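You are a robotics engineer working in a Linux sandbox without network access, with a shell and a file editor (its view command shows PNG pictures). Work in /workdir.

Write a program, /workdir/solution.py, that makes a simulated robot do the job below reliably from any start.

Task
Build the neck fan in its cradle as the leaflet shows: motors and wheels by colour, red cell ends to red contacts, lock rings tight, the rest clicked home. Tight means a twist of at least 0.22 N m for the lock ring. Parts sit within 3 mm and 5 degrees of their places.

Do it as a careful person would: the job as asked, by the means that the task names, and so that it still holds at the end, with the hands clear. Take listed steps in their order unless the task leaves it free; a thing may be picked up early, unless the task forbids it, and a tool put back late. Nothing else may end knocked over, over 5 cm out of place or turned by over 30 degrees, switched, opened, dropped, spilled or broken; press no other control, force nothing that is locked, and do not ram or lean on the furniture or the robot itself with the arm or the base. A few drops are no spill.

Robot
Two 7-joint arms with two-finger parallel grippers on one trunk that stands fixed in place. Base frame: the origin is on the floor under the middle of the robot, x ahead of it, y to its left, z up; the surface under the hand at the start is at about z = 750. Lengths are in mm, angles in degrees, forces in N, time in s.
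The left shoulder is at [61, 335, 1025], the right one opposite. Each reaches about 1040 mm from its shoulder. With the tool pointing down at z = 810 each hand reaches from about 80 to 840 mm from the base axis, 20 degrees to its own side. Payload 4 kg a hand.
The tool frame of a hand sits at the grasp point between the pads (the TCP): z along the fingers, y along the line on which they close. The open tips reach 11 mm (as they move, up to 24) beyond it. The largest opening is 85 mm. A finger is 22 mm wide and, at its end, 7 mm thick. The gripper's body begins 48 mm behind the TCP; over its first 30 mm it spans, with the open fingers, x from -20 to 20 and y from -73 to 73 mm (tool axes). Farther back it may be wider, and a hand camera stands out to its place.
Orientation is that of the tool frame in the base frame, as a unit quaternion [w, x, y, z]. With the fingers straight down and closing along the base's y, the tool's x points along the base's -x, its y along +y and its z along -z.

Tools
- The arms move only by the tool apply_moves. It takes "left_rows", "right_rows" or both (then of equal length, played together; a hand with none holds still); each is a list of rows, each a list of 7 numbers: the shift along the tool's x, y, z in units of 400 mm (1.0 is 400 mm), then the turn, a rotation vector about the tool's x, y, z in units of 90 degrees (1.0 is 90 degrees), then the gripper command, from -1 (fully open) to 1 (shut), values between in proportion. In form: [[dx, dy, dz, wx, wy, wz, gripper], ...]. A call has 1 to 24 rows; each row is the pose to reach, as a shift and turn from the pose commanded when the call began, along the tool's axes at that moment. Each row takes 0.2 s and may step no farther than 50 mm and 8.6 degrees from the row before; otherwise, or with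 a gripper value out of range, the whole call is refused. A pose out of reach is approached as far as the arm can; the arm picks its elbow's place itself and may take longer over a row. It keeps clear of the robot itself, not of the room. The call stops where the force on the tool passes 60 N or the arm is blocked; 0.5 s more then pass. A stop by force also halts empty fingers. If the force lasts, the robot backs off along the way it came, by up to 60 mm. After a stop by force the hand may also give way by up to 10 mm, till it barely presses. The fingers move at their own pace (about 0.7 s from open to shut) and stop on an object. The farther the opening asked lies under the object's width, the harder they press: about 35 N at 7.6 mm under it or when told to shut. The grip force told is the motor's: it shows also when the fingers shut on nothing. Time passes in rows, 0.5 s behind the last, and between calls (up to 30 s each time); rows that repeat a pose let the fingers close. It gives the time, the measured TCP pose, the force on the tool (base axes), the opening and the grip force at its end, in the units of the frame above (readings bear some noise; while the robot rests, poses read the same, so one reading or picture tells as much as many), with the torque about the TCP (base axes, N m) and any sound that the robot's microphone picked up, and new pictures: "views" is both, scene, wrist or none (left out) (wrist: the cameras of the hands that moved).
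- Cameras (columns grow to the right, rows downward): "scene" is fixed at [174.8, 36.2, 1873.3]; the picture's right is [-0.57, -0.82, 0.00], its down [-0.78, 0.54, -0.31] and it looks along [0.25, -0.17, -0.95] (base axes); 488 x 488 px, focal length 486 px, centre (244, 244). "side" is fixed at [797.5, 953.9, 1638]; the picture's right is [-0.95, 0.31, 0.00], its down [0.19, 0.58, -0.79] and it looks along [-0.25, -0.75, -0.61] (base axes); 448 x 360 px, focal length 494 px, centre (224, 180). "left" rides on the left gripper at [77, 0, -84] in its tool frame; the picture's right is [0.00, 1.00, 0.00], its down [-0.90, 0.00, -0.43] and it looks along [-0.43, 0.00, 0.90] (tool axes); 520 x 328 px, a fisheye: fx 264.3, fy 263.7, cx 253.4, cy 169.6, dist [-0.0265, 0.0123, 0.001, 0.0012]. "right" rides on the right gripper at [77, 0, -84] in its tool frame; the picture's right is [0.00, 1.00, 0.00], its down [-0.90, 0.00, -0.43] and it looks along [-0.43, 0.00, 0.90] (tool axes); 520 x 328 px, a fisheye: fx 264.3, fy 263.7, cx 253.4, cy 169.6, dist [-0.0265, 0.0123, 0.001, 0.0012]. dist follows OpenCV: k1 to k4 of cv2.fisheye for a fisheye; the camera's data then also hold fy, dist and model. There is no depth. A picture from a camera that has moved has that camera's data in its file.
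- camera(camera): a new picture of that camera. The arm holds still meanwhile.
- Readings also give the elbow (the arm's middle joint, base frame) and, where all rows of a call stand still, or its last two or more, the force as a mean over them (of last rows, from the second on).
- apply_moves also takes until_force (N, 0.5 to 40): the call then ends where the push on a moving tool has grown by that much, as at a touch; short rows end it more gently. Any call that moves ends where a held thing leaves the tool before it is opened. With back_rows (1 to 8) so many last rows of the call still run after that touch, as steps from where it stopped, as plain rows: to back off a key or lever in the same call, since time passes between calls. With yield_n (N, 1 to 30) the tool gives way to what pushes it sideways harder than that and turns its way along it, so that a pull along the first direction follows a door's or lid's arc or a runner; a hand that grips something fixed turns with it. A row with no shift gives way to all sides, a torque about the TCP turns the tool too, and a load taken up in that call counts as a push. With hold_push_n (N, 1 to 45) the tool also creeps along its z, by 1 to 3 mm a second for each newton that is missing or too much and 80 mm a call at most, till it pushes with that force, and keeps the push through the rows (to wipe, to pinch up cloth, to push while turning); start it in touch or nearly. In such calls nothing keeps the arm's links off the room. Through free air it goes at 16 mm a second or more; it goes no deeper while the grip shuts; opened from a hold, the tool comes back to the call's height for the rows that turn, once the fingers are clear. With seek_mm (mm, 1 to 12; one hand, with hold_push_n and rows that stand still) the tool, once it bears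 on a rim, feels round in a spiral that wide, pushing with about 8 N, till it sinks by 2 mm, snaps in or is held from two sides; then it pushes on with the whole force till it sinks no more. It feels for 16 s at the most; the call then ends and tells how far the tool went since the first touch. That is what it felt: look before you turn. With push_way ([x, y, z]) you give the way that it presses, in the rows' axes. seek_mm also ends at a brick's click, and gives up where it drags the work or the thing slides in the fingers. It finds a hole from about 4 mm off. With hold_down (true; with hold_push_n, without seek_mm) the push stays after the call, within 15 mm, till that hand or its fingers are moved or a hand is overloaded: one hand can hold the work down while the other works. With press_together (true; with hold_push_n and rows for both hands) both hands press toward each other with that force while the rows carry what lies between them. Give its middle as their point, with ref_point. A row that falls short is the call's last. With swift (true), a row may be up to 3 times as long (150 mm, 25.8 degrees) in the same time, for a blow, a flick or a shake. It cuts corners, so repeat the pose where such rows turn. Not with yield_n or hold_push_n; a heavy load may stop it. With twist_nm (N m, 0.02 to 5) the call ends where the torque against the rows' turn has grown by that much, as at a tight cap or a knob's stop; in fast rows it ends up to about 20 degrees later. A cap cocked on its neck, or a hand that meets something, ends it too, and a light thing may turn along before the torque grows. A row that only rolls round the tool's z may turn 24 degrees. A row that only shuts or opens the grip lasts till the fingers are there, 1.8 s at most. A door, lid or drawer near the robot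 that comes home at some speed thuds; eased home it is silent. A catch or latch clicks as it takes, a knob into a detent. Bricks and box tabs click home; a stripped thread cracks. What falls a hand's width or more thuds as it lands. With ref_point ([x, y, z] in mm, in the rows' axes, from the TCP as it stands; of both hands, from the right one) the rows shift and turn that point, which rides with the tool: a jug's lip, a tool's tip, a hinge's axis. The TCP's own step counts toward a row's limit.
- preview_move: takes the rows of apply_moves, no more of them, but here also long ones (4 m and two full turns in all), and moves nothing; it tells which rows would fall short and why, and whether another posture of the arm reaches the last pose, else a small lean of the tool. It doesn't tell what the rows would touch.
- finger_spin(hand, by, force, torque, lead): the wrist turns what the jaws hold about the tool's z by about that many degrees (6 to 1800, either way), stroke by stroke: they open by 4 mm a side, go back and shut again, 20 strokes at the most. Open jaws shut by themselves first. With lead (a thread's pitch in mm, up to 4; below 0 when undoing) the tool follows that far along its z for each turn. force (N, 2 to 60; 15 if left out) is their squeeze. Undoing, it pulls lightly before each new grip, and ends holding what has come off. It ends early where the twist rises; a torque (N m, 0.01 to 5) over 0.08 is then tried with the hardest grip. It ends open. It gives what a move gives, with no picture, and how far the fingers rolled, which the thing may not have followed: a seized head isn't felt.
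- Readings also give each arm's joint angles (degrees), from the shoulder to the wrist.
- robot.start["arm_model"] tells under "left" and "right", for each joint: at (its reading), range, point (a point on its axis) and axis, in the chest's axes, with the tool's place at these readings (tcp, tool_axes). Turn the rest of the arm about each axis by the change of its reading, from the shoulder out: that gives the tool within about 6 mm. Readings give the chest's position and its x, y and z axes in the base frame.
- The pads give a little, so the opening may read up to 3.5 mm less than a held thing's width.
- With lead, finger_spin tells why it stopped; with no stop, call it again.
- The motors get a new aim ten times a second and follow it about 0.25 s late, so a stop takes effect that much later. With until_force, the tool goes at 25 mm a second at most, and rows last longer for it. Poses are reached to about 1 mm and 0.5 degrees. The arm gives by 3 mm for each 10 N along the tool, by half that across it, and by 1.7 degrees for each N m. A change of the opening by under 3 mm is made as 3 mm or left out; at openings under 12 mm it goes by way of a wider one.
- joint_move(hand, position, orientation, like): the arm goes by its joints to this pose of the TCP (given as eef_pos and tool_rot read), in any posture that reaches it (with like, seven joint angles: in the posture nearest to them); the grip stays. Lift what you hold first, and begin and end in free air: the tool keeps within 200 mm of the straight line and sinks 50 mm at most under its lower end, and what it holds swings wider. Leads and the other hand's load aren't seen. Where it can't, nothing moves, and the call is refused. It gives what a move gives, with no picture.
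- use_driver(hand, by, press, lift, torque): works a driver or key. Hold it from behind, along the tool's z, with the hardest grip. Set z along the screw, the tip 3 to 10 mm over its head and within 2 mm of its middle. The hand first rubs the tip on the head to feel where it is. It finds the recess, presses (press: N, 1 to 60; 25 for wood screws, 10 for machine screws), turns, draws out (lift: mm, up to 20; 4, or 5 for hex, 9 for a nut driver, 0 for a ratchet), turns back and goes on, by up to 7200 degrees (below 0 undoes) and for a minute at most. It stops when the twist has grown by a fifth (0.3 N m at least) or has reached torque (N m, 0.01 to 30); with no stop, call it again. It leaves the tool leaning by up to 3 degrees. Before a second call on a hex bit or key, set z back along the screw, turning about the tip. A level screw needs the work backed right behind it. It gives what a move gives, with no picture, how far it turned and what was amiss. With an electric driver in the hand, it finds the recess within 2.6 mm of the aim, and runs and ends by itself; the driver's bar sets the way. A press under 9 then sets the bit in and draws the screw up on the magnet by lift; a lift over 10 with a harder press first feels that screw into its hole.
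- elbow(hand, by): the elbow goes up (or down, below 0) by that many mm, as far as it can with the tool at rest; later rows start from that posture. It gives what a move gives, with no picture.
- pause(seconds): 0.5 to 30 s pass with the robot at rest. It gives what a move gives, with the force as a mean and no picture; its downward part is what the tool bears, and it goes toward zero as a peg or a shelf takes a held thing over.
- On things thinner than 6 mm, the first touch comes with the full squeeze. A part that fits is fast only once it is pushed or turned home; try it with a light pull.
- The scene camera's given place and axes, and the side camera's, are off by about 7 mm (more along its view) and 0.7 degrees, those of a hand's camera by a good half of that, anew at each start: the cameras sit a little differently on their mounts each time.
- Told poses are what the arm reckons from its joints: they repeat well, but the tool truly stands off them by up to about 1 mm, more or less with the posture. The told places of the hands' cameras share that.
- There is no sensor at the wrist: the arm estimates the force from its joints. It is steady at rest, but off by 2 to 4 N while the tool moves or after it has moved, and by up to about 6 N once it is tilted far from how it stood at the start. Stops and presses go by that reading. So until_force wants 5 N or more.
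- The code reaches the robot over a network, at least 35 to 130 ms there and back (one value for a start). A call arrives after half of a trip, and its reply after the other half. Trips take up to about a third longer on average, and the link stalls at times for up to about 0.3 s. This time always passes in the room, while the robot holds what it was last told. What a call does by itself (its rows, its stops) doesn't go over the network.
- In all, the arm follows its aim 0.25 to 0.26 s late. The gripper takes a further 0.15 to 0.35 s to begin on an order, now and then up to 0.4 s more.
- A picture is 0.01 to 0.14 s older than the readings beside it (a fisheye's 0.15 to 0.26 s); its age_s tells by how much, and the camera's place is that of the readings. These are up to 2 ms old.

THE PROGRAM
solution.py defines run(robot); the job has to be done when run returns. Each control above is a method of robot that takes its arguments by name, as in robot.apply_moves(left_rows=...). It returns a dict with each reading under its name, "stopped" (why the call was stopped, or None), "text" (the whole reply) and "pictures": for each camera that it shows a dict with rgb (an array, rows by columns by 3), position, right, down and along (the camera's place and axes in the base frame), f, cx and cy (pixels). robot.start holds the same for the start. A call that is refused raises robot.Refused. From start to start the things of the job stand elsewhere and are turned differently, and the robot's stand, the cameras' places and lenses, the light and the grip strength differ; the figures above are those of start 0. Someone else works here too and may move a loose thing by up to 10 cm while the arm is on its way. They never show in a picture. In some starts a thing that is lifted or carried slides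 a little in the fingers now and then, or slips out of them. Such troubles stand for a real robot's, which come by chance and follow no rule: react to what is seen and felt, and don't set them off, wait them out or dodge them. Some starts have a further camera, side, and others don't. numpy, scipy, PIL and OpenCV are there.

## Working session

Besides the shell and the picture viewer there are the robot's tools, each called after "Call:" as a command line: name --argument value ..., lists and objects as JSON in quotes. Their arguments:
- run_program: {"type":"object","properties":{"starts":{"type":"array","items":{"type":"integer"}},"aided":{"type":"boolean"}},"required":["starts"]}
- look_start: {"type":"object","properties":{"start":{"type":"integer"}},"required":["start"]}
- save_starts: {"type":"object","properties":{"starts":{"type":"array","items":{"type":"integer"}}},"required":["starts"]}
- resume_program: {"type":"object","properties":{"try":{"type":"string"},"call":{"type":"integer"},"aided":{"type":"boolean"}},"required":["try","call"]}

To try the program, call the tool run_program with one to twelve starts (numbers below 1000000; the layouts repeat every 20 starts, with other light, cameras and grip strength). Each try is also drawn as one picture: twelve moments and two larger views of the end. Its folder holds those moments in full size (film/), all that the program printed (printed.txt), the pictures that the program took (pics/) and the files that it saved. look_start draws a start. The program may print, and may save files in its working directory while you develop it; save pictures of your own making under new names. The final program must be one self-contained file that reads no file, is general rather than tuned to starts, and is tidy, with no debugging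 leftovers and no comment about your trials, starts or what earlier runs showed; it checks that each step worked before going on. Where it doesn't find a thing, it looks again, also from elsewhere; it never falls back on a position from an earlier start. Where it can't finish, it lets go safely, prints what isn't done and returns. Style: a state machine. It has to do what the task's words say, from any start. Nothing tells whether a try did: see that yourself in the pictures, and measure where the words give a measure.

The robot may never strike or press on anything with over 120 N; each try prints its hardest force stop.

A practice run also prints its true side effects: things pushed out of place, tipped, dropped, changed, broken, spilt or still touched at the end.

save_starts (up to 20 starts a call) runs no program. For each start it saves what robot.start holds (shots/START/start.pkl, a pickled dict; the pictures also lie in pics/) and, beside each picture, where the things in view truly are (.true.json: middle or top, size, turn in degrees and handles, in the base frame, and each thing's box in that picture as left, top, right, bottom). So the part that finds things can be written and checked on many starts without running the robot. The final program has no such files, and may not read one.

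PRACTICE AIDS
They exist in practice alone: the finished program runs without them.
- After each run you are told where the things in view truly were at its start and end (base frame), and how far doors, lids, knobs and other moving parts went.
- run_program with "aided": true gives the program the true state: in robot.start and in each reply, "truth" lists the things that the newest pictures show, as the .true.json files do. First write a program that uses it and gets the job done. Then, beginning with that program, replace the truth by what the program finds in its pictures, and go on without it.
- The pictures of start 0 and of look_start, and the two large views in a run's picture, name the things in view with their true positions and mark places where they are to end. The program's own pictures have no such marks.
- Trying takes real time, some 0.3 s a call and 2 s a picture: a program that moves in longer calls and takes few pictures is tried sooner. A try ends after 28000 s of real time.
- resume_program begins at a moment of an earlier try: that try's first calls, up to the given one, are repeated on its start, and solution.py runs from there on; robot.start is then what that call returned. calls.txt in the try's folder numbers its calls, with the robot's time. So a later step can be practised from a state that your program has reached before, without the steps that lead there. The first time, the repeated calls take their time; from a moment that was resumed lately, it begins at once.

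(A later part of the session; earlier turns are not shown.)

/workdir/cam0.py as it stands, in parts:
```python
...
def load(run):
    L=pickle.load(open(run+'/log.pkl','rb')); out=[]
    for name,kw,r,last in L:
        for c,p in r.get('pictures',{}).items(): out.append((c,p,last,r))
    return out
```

View /workdir/v/a.png

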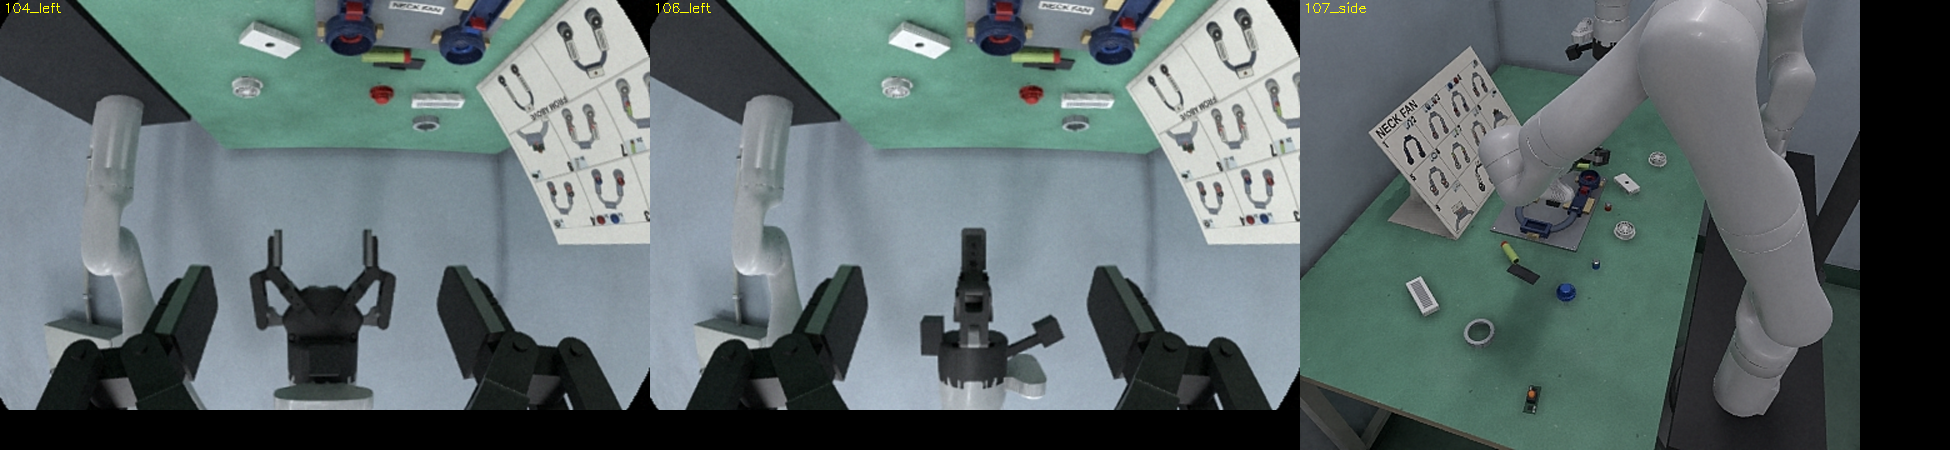

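View /workdir/v/b.png

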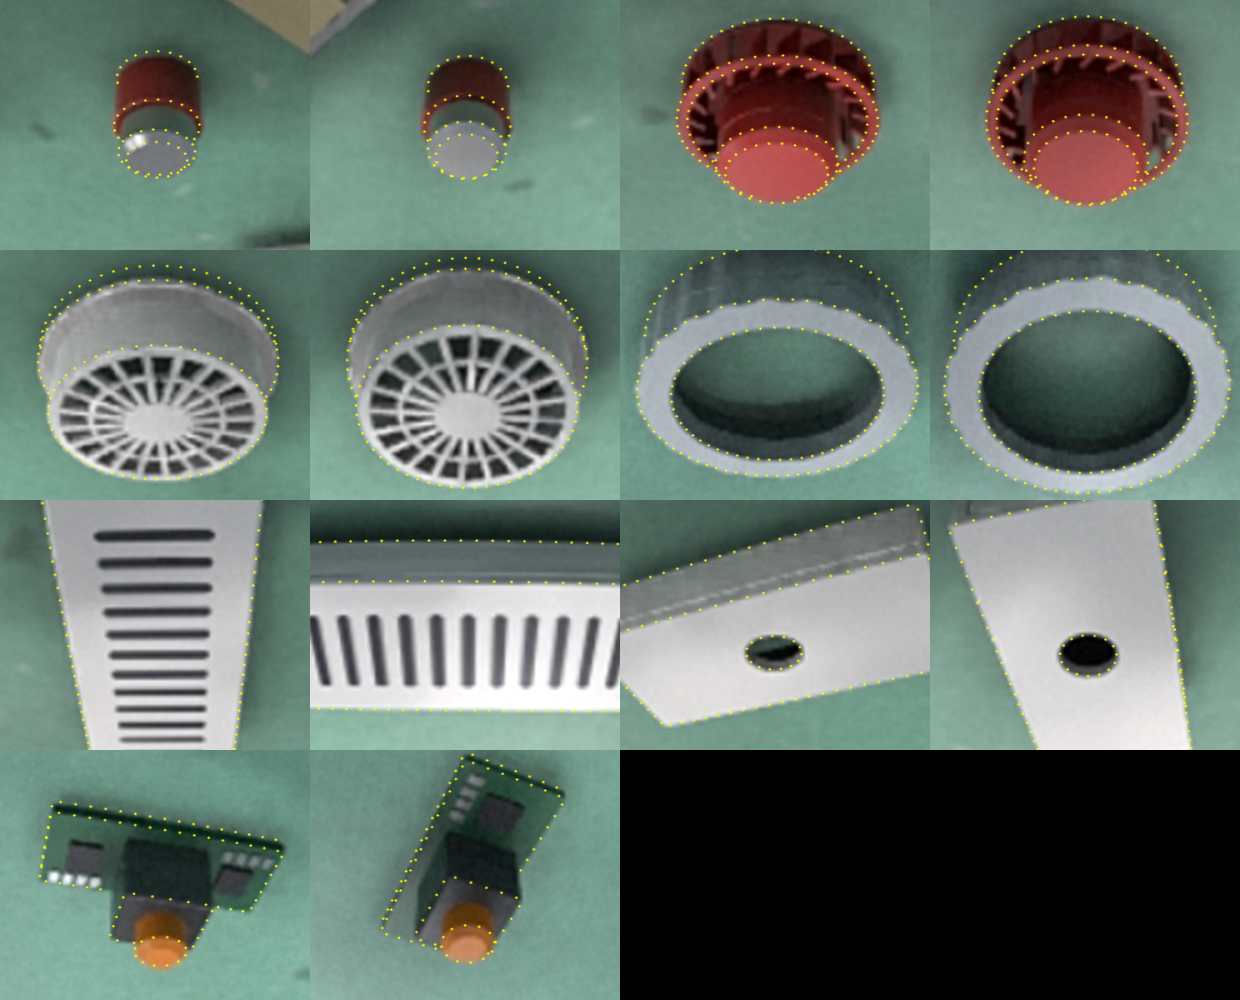

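```bash
cd /workdir
cat > col0.py <<'E'
from fit0 import *
import json,glob
np.set_printoptions(precision=2,suppress=True,linewidth=200)
def tablecol(rgb):
    a=rgb.reshape(-1,3)[::7].astype(float)+1; u=np.log(a[:,0]/a[:,1]); v=np.log(a[:,2]/a[:,1])
    m=(u<-0.15)&(v<-0.03)&(v>-0.5)&(a[:,1]>50)
    return np.median(a[m],0),m.mean()
T=[]
for i in range(20):
    s=pickle.load(open(f'shots/{i}/start.pkl','rb'))
    for h in ('left','right'):
        c,f=tablecol(s['pictures'][h]['rgb']); T.append([*c,np.log(c[0]/c[1]),np.log(c[2]/c[1]),f])
T=np.array(T); print(T.min(0),T.max(0),np.median(T,0))
ims=[pickle.load(open(f'shots/{i}/start.pkl','rb'))['pictures']['left' if i%2 else 'right']['rgb'] for i in (2,3,5,6,8,9,13,14,16,17,18,19)]
cv2.imwrite('v/a.png',np.vstack([np.hstack(ims[r*3:r*3+3]) for r in range(4)])[...,::-1])
E
python3 col0.py
```

```text
[ 83.   120.   102.    -0.39  -0.24   0.46] [175.   220.   182.    -0.23  -0.05   0.63] [120.5  169.   143.5   -0.32  -0.16   0.56]
```

View /workdir/v/a.png

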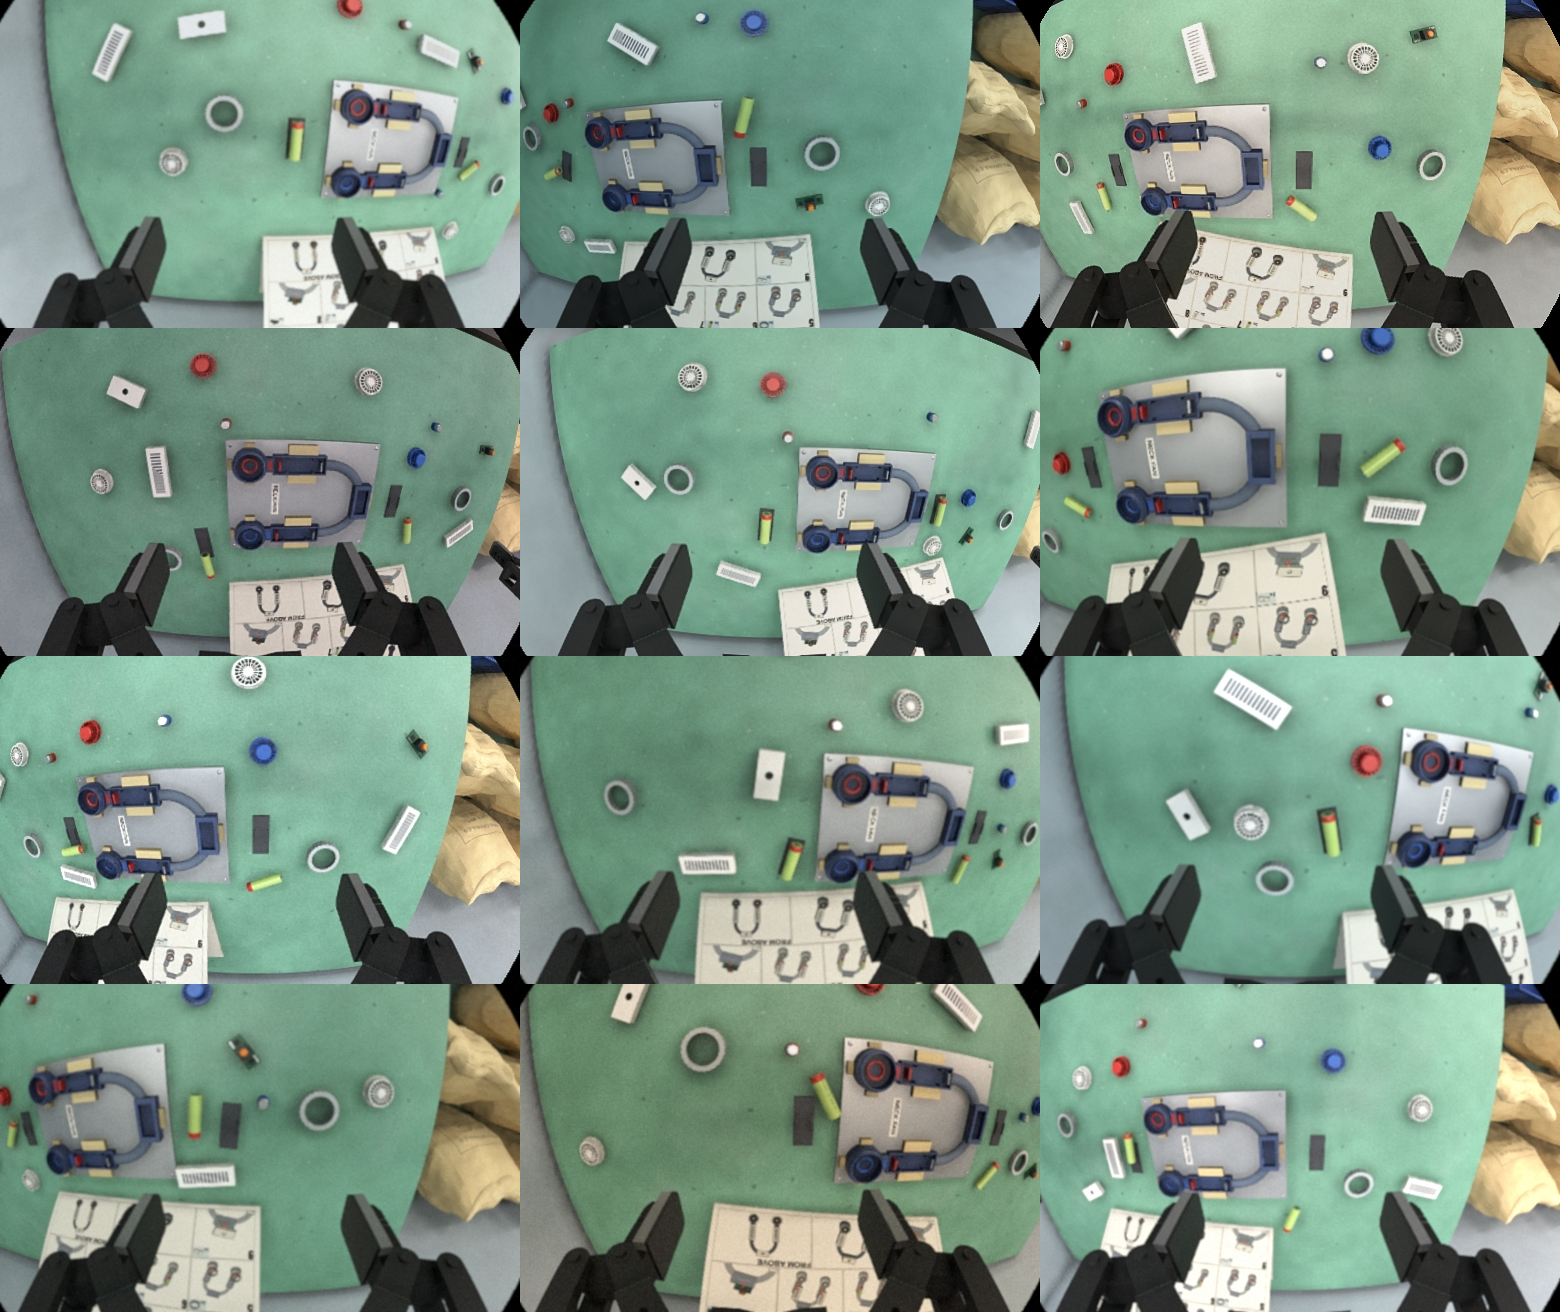

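```bash
cd /workdir && ls
```

```text
G.pkl
G1.pkl
__pycache__
band0.py
band1.py
cam0.py
col0.py
ex0.py
fit0.py
lib0.py
mos.py
parts0.py
pics
runs
shots
solution.py
start0
tab.py
v
```

```bash
cd /workdir && cat lib0.py ex0.py cam0.py
```

```text
import numpy as np, math, pickle
from scipy.spatial.transform import Rotation as Rot
DOWN=np.diag([-1.,1.,-1.])
SH={'left':np.array([60.,330]),'right':np.array([60.,-330])}
def Rz(d): return Rot.from_euler('z',d,degrees=True).as_matrix()
def Ry(d): return Rot.from_euler('y',d,degrees=True).as_matrix()
def Rx(d): return Rot.from_euler('x',d,degrees=True).as_matrix()
def down(yaw=0,pitch=0): return Rz(yaw)@Ry(pitch)@DOWN
def q2R(q): return Rot.from_quat([q[1],q[2],q[3],q[0]]).as_matrix()
def azim(h,p): return math.degrees(math.atan2(p[1]-SH[h][1],p[0]-SH[h][0]))
class Bot:
    def __init__(s,robot):
        s.r=robot; s.last=robot.start; s.g={'left':-1.,'right':-1.}; s.log=[]
        for h in s.g:
            if s.last[h+'_grip_force']>3: s.g[h]=1.
            else: s.g[h]=float(np.clip(1-2*s.last[h+'_opening']/85,-1,1))
    def pos(s,h): return np.array(s.last[h+'_eef_pos'],float)
    def R(s,h): return q2R(s.last[h+'_tool_rot'])
    def yaw(s,h):
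        R=s.R(h); y=math.degrees(math.atan2(-R[0,1],R[1,1]))
        q7=s.last[h+'_joint angles'][6]; psi=180-q7 if h=='left' else 180+q7
        ref=azim(h,s.pos(h))+psi
        return y+360*round((ref-y)/360)
    def call(s,name,**kw):
        r=getattr(s.r,name)(**kw)
        if 'left_eef_pos' in r: s.last=r
        s.log.append((name,kw,r,s.last))
        return r
    def save(s): pickle.dump(s.log,open('log.pkl','wb'))
    def show(s,h,tag='',j=False):
        r=s.last; R=s.R(h)@DOWN
        e=Rot.from_matrix(R).as_euler('xyz',degrees=True)
        extra=[l for l in r['text'].split('\n') if not l.startswith(('left_','right_','chest','time_s','pictures','left joints','right joints','truth'))]
        print(tag,f"t={r['time_s']}",h[0],r[h+'_eef_pos'],[round(float(x),1) for x in e],'F',r[h+'_contact_force'],'T',r[h+'_ft_torque'],'op',r[h+'_opening'],'gf',r[h+'_grip_force'],extra or '',(r[h+'_joint angles'],r[h+'_elbow']) if j else '')
    def move(s,h,p=None,yaw=None,pitch=0,g=None,step=45.,astep=8.,hold=0,views='none',**kw):
        if g is not None: s.g[h]=g
        p=s.pos(h) if p is None else np.array(p,float)
        if yaw is None: yaw=s.yaw(h)
        else:
            a=azim(h,p); yaw=a+(yaw-a)%360
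        while True:
            p0,R0,y0=s.pos(h),s.R(h),s.yaw(h)
            tilt0=Rot.from_matrix(Rz(-y0)@R0@DOWN).as_rotvec(); tilt1=np.radians([0,pitch,0])
            n=max(1,math.ceil(np.linalg.norm(p-p0)/step),math.ceil((abs(yaw-y0)+np.degrees(np.linalg.norm(tilt1-tilt0)))/astep))
            m=min(n,24-hold,20 if abs(yaw-y0)>170 else 24); rows=[]
            for i in range(1,m+1):
                f=i/n; R=Rz(y0+(yaw-y0)*f)@Rot.from_rotvec(tilt0+(tilt1-tilt0)*f).as_matrix()@DOWN
                rows.append([float(x) for x in (*(R0.T@(p-p0)*f/400),*(np.degrees(Rot.from_matrix(R0.T@R).as_rotvec())/90),s.g[h])])
            if m==n: rows+=[rows[-1]]*hold
            r=s.call('apply_moves',**{h+'_rows':rows},views=views if m==n else 'none',**kw)
            if m==n or r['stopped']: return r
    def rel(s,h,d,n=1,hold=0,views='none',**kw):
        d=s.R(h).T@np.array(d,float)/400
        rows=[[float(x) for x in (*(d*(i+1)/n),0,0,0,s.g[h])] for i in range(n)]
        return s.call('apply_moves',**{h+'_rows':rows+[rows[-1]]*hold},views=views,**kw)
    def grip(s,h,op):
        s.g[h]=float(np.clip(1-2*op/85.,-1,1))
        return s.call('apply_moves',**{h+'_rows':[[0,0,0,0,0,0,s.g[h]]]},views='none')
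    def pic(s,c): return s.call('camera',camera=c)
from lib0 import *
def tip(w): return 11+math.sqrt(57.5**2-(37-(85-w)/2)**2)-44
def extra(r): return [l for l in r['text'].split('\n') if not l.startswith(('left_','right_','chest','time_s','pictures','left joints','right joints','truth'))]
def goto(b,h,p,yaw):
    b.move(h,p,yaw,hold=1)
    e=np.array(p)-b.pos(h)
    if np.abs(e).max()>0.4: b.move(h,p,yaw,hold=1)
def pick(b,h,xy,yaw,w,ztip):
    b.g[h]=1-2*(w+16)/85
    b.move(h,[*xy,860],yaw); goto(b,h,[*xy,ztip+tip(w)+30],yaw); b.show(h,'over')
    goto(b,h,[*xy,ztip+tip(w)],yaw); b.show(h,'at')
    b.grip(h,0); b.show(h,'gripped'); b.move(h,[*xy,860],yaw); b.show(h,'lifted')
def profile(b,h,step,fmax,n=40):
    f0=np.array(b.last[h+'_contact_force']); out=[]
    for i in range(n):
        r=b.rel(h,[0,0,-step]); f=np.array(r[h+'_contact_force'])-f0
        out.append(f"{b.pos(h)[2]:.1f}:{f[2]:.0f}({f[0]:.0f},{f[1]:.0f})"+(str(extra(r)) if extra(r) else ''))
        if f[2]>fmax or r['stopped']: break
    print(' '.join(out)); b.show(h,'end')
def truth(b,names,cam='scene'):
    r=b.pic(cam)
    t=r['truth']; t=t['things'] if isinstance(t,dict) else t
    for x in t:
        if any(n in x['name'] for n in names): print('   T',x['name'],x['centre'],x['yaw'],x['tilt'],x['foot_top_z'])
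import numpy as np, cv2, pickle
from scipy.spatial.transform import Rotation as Rot
class View:
    def __init__(s,p,mount=np.zeros(6)):
        s.p=p; s.rgb=p['rgb']; s.set(mount)
    def set(s,m):
        p=s.p; R=np.column_stack([p['right'],p['down'],p['along']]); R=Rot.from_matrix(R).as_matrix()
        s.pos=np.array(p['position'])+R@m[:3]; s.R=R@Rot.from_rotvec(np.radians(m[3:6])).as_matrix()
    def project(s,P):
        p=s.p; Q=(np.asarray(P,float)-s.pos)@s.R
        if 'dist' in p:
            r=np.hypot(Q[...,0],Q[...,1])+1e-9; th=np.arctan2(r,Q[...,2]); k=p['dist']; t2=th*th
            d=th*(1+t2*(k[0]+t2*(k[1]+t2*(k[2]+t2*k[3]))))/r
            return np.stack([p['f']*Q[...,0]*d+p['cx'],p['fy']*Q[...,1]*d+p['cy']],-1)
        return np.stack([p['f']*Q[...,0]/Q[...,2]+p['cx'],p['f']*Q[...,1]/Q[...,2]+p['cy']],-1)
    def ortho(s,c,half,z,res):
        # image: up = +x, left = +y
        xs=c[0]+half[0]-np.arange(int(2*half[0]/res)+1)*res; ys=c[1]+half[1]-np.arange(int(2*half[1]/res)+1)*res
        X,Y=np.meshgrid(xs,ys,indexing='ij'); uv=s.project(np.stack([X,Y,np.full_like(X,z)],-1)).astype(np.float32)
        return cv2.remap(s.rgb,uv[...,0],uv[...,1],cv2.INTER_CUBIC)
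def load(run):
    L=pickle.load(open(run+'/log.pkl','rb')); out=[]
    for name,kw,r,last in L:
        for c,p in r.get('pictures',{}).items(): out.append((c,p,last,r))
    return out
```

```bash
cd /workdir && cat fit0.py band1.py parts0.py
```

```text
import numpy as np, cv2, pickle
from scipy.spatial.transform import Rotation as Rot
from scipy.ndimage import map_coordinates
from lib0 import q2R,Rz
from cam0 import load
M0=np.array([[0,-0.90259,-0.43051],[1,0,0],[0,-0.43051,0.90259]]); C0=np.array([77,0,-84.5])
class View:
    def __init__(s,hand,p,last):
        s.hand=hand; s.p=p; s.rgb=p['rgb']; s.tcp=np.array(last[hand+'_eef_pos']); s.opening=last[hand+'_opening']
        s.Rt=Rot.from_matrix(np.column_stack([p['right'],p['down'],p['along']])@M0.T).as_matrix()
        s.img=cv2.GaussianBlur(np.sqrt(s.rgb.astype(np.float32)/255),(0,0),0.6)
        s.set(np.zeros(6))
    def set(s,m):
        s.pos=s.tcp+s.Rt@(C0+m[:3]); s.R=s.Rt@M0@Rot.from_rotvec(np.radians(m[3:6])).as_matrix()
    def project(s,P):
        p=s.p; Q=(np.asarray(P,float)-s.pos)@s.R
        r=np.hypot(Q[...,0],Q[...,1])+1e-9; th=np.arctan2(r,Q[...,2]); k=p['dist']; t2=th*th
        d=th*(1+t2*(k[0]+t2*(k[1]+t2*(k[2]+t2*k[3]))))/r
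        return np.stack([p['f']*Q[...,0]*d+p['cx'],p['fy']*Q[...,1]*d+p['cy']],-1)
    def ortho(s,c,half,z,res):
        xs=c[0]+half[0]-np.arange(int(2*half[0]/res)+1)*res; ys=c[1]+half[1]-np.arange(int(2*half[1]/res)+1)*res
        X,Y=np.meshgrid(xs,ys,indexing='ij'); uv=s.project(np.stack([X,Y,np.full_like(X,z)],-1)).astype(np.float32)
        return cv2.remap(s.rgb,uv[...,0],uv[...,1],cv2.INTER_CUBIC)
def rect(cx,cy,hx,hy,z,n):
    P=[];T=[]
    for (a,b),(c,d),k in (((-1,-1),(1,-1),n[0]),((1,-1),(1,1),n[1]),((1,1),(-1,1),n[0]),((-1,1),(-1,-1),n[1])):
        f=(np.arange(k)+.5)/k
        P.append(np.column_stack([cx+hx*(a+(c-a)*f),cy+hy*(b+(d-b)*f),np.full(k,z)])); T.append(np.tile([(c-a)/2,(d-b)/2,0],(k,1)))
    return np.vstack(P),np.vstack(T)
def circ(cx,cy,r,z,n):
    a=np.arange(n)*2*np.pi/n
    return np.column_stack([cx+r*np.cos(a),cy+r*np.sin(a),np.full(n,z)]),np.column_stack([-np.sin(a),np.cos(a),0*a])
def inside(sol,Q,e=0.25):
    kind,cx,cy,o,z0,z1,h,zf=sol
    x,y,z=np.abs(Q[...,0]-cx),np.abs(Q[...,1]-cy),Q[...,2]
    def ins(o,e): return np.hypot(x,y)<o-e if np.isscalar(o) else (x<o[0]-e)&(y<o[1]-e)
    m=ins(o,e)&(z>z0-e)&(z<z1-e)
    if h is not None: m&=~(ins(h,-e)&(z>zf-e))
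    return m
def visible(P,cam,solids):
    d=cam-P; d/=np.linalg.norm(d,axis=1)[:,None]
    Q=P[:,None]+d[:,None]*np.arange(0,45,0.7)[None,:,None]
    hid=np.zeros(len(P),bool)
    for s in solids: hid|=inside(s,Q).any(1)
    return ~hid
def edges(solids,counts):
    P=[];T=[];I=[]
    for i,(kind,cx,cy,o,z0,z1,h,zf) in enumerate(solids):
        for j,(oo,z) in enumerate(((o,z1),(o,z0),(h,z1),(h,zf))):
            if oo is None or 'TBtb'[j] not in kind: continue
            if (i,j) not in counts: counts[i,j]=int(oo*2*np.pi/2.5) if np.isscalar(oo) else (int(oo[0]*2/3),int(oo[1]*2/3))
            p,t=circ(cx,cy,oo,z,counts[i,j]) if np.isscalar(oo) else rect(cx,cy,oo[0],oo[1],z,counts[i,j])
            P.append(p);T.append(t);I.append(np.full(len(p),i*4+j))
    return np.vstack(P),np.vstack(T),np.concatenate(I)
def measure(v,W,TW,reach):
    uv=v.project(W); t=v.project(W+0.5*TW)-uv; t/=np.linalg.norm(t,axis=1)[:,None]+1e-9; n=np.column_stack([-t[:,1],t[:,0]])
    s=np.arange(-reach-1.5,reach+1.51,0.5)
    prof=0
    for a in (-1.5,0,1.5):
        q=(uv[:,None]+n[:,None]*s[None,:,None]+a*t[:,None]).astype(np.float32)
        prof=prof+cv2.remap(v.img,q[...,0],q[...,1],cv2.INTER_CUBIC)/3
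    g=np.linalg.norm(prof[:,2:]-prof[:,:-2],axis=2); s=s[1:-1]
    pk=np.zeros_like(g,bool); pk[:,1:-1]=(g[:,1:-1]>=g[:,:-2])&(g[:,1:-1]>g[:,2:])
    sc=np.where(pk,np.minimum(g,0.08)*np.exp(-0.5*(s/(0.6*reach))**2),0); k=np.clip(sc.argmax(1),1,len(s)-2); i=np.arange(len(k))
    a,b,c=g[i,k-1],g[i,k],g[i,k+1]; off=s[k]+0.25*(a-c)/np.minimum(a-2*b+c,-1e-6)
    w=np.where(sc.max(1)>0,np.clip((b-0.012)/0.05,0,1),0)
    return uv+n*np.clip(off,-reach-1,reach+1)[:,None],n,w
def onpic(v,uv):
    ok=(uv[:,0]>8)&(uv[:,0]<512)&(uv[:,1]>6)&(uv[:,1]<322)&(np.hypot(uv[:,0]-253,uv[:,1]-170)<255)
    return ok&~((uv[:,1]>200)&(np.abs(uv[:,0]-258)>75)&(np.abs(uv[:,0]-258)<140+(uv[:,1]-200)*1.))
def solve(views,model,G,free,reaches,use=None,verbose=True):
    counts={}
    def world(G):
        S=model(G); P,T,I=edges(S,counts); R=Rz(G['yaw']); c=np.array([G['x'],G['y'],G['z']])
        return P@R.T+c,T@R.T,I,P,S,R,c
    def setm(G):
        for v in views: v.set(np.array([G.get(v.hand[0]+str(i),0.) for i in range(6)]))
    for reach in reaches:
        setm(G); W,TW,I,P,S,R,c=world(G); obs=[]
        for v in views:
            ok=onpic(v,v.project(W))
            if use is not None: ok&=np.isin(I//4,use)
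            idx=np.flatnonzero(ok)
            if len(idx): idx=idx[visible(P[idx],R.T@(v.pos-c),S)]
            if len(idx): obs.append((v,idx,*measure(v,W[idx],TW[idx],reach)))
        def res(G):
            setm(G); W=world(G)[0]
            return np.concatenate([((v.project(W[idx])-q)*n).sum(1) for v,idx,q,n,w in obs])
        w0=np.concatenate([o[4] for o in obs])
        r=res(G); J=np.column_stack([(res({**G,k:G.get(k,0)+0.05})-r)/0.05 for k in free]); d=np.zeros(len(free))
        for it in range(6):
            w=w0/(1+((r+J@d)/max(0.5,reach/5))**2)
            H=J.T@(J*w[:,None])+np.eye(len(free))*0.5; d=-np.linalg.solve(H,J.T@(w*r))
        for k,x in zip(free,d): G[k]=G.get(k,0)+x
        r=res(G)
        if verbose: print('reach',reach,'n',len(r),'med',round(float(np.median(np.abs(r[w0>0.3]))),3),'step',round(float(np.abs(d).max()),2))
    return obs,r,w0,np.concatenate([I[o[1]] for o in obs]),world(G)
def overlay(v,W,idx,sc=3,box=(0,0,520,328),gamma=0.7):
    im=cv2.resize(((v.rgb/255.)**gamma*255).astype(np.uint8),None,fx=sc,fy=sc,interpolation=cv2.INTER_CUBIC)
    for u in v.project(W[idx]): cv2.circle(im,(int((u[0]+.5)*sc*16-8),int((u[1]+.5)*sc*16-8)),14,(255,255,0),-1,cv2.LINE_AA,4)
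    return im[int(box[1]*sc):int(box[3]*sc),int(box[0]*sc):int(box[2]*sc),::-1]
from band0 import *
import band0
def band2(G):
    S=band(G); g=lambda k:G[k]
    for s in (-1,1):
        ax=s*g('ax')
        for t in (-1,1): S.append(('TB',ax+t*g('sb_d'),g('pod_y'),(g('sb_t'),g('sb_l')),0,g('sb_z'),None,0))
        S.append(('TB',ax,g('pod_y')-g('sb_d'),(g('sb_l'),g('sb_t')),0,g('sb_z'),None,0))
    S.append(('TB',0,g('nb_y'),(g('nb_l'),g('sb_t')),0,g('sb_z'),None,0))
    return S
if __name__=='__main__':
    V=[View(c,p,l) for c,p,l,r in load('runs/005_start4')]
    G=pickle.load(open('G.pkl','rb')); mo=[h+str(i) for h in 'rl' for i in range(6)]
    G.update(so_z=12,so_R=13,tr_hx=17,tr_hy=46,tr_y=-12.5,tr_ix=14.8,tr_iy=43.8,np_y=107,np_hx=34,np_hy=17,np_ix=25.3,np_iy=11.3,sb_d=31,sb_t=3.5,sb_l=10,sb_z=10,nb_y=128,nb_l=15,rc_y=-46.5,tg_y=-65)
    free=[k for k in G if k not in ('z','pl_y','fl_z','tr_f','np_f')]
    solve(V,band2,G,[k for k in free if k not in mo],[4,4,3])
    solve(V,band2,G,free,[3,3,2,2,2])
    print({k:round(float(x),2) for k,x in G.items()})
    obs,r,w,I,Wd=solve(V,band2,G,free+['z'],[2,2,2])
    print({k:round(float(x),2) for k,x in G.items()})
    print([ (i//4,'TBtb'[i%4],int((I==i).sum()),round(float(np.median(np.abs(r[I==i]))),2),round(float(w[I==i].mean()),1)) for i in map(int,np.unique(I))])
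    k=0
    print('per view',[round(float(np.median(np.abs(x))),2) for x in np.split(r,np.cumsum([len(o[1]) for o in obs])[:-1])])
    cv2.imwrite('v/a.png',np.vstack([overlay(obs[k][0],Wd[0],obs[k][1],2.5,(20,30,520,240)) for k in (8,20,13)]))
    pickle.dump(G,open('G1.pkl','wb'))
from fit0 import *
L=pickle.load(open('runs/011_start4/log.pkl','rb')); groups={}; cur=None
for name,kw,r,last in L:
    if name=='part': cur=groups.setdefault(kw['name'],[kw,[]])
    elif cur:
        for c,p in r.get('pictures',{}).items():
            if c in('left','right'): cur[1].append(View(c,p,last))
GB=pickle.load(open('G1.pkl','rb')); mount={k:v for k,v in GB.items() if k[0] in 'rl' and k[1].isdigit()}
mount['r2']+=0.93; mount['l2']+=0.93
MOD={
'red motor':(lambda g:[('TB',0,0,g['R'],0,g['h'],None,0),('T',0,0,g['r'],g['h'],g['H'],None,0),('T',0,0,g['r2_'],g['H'],g['H2'],None,0)],dict(R=9,h=13,r=8,H=19.7,r2_=6.5,H2=21)),
'red blower wheel':(lambda g:[('TBt',0,0,g['R'],0,g['h'],g['ri'],1.5),('T',0,0,g['r'],0,g['H'],None,0),('T',0,0,g['r2_'],g['H'],g['H2'],None,0)],dict(R=20.3,h=10,ri=18,r=12,H=20.5,r2_=10.5,H2=22)),
'intake grille':(lambda g:[('TB',0,0,g['R'],0,g['h'],None,0),('T',0,0,g['r'],g['h'],g['H'],None,0)],dict(R=25,h=4,r=21.4,H=18)),
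'lock ring':(lambda g:[('TBt',0,0,g['R'],0,g['H'],g['r'],-1)],dict(R=28.7,H=16,r=21.8)),
'arm cover':(lambda g:[('TB',0,0,(g['a'],g['b']),g['z0'],g['H'],None,0)],dict(a=17,b=46,H=18.5,z0=0)),
'switch cover':(lambda g:[('TB',0,0,(g['a'],g['b']),g['z0'],g['H'],None,0),('t',0,0,8,g['H']-2,g['H'],g['r'],0)],dict(a=34,b=17,H=18.5,z0=0,r=6)),
'switch board':(lambda g:[('TB',0,0,(g['a'],g['b']),0,g['h'],None,0),('T',0,0,(g['c'],g['d']),g['h'],g['H'],None,0),('T',0,0,g['r'],g['H'],g['H2'],None,0)],dict(a=25,b=11,h=2.5,c=8,d=8,H=20,r=5,H2=28)),
}
if __name__=='__main__':
    rows=[]
    for n,(m,g0) in MOD.items():
        t,V=groups[n]; G=dict(x=t['centre'][0],y=t['centre'][1],z=750,yaw=t['yaw'],**mount,**g0)
        pose=['x','y']+(['yaw'] if 'a' in g0 else [])
        solve(V,m,G,pose,[4,3],verbose=False)
        obs,r,w,I,Wd=solve(V,m,G,pose+list(g0),[4,3,2,2,1.5],verbose=False)
        print(n,t['centre'],{k:round(float(G[k]),2) for k in pose+list(g0)},round(float(np.median(abs(r))),2))
        row=[]
        for k in (1,2,3):
            v,idx=obs[k][:2]; u=v.project(Wd[0]).mean(0).astype(int); u=np.clip(u,62,[458,266])
            row.append(cv2.resize(overlay(v,Wd[0],idx,3,(u[0]-62,u[1]-50,u[0]+62,u[1]+50),0.9),(310,250),interpolation=cv2.INTER_AREA))
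        rows.append(np.hstack(row[1:]))
    rows.append(rows[0]*0)
    cv2.imwrite('v/b.png',np.vstack([np.hstack(rows[i:i+2]) for i in range(0,8,2)]))
```

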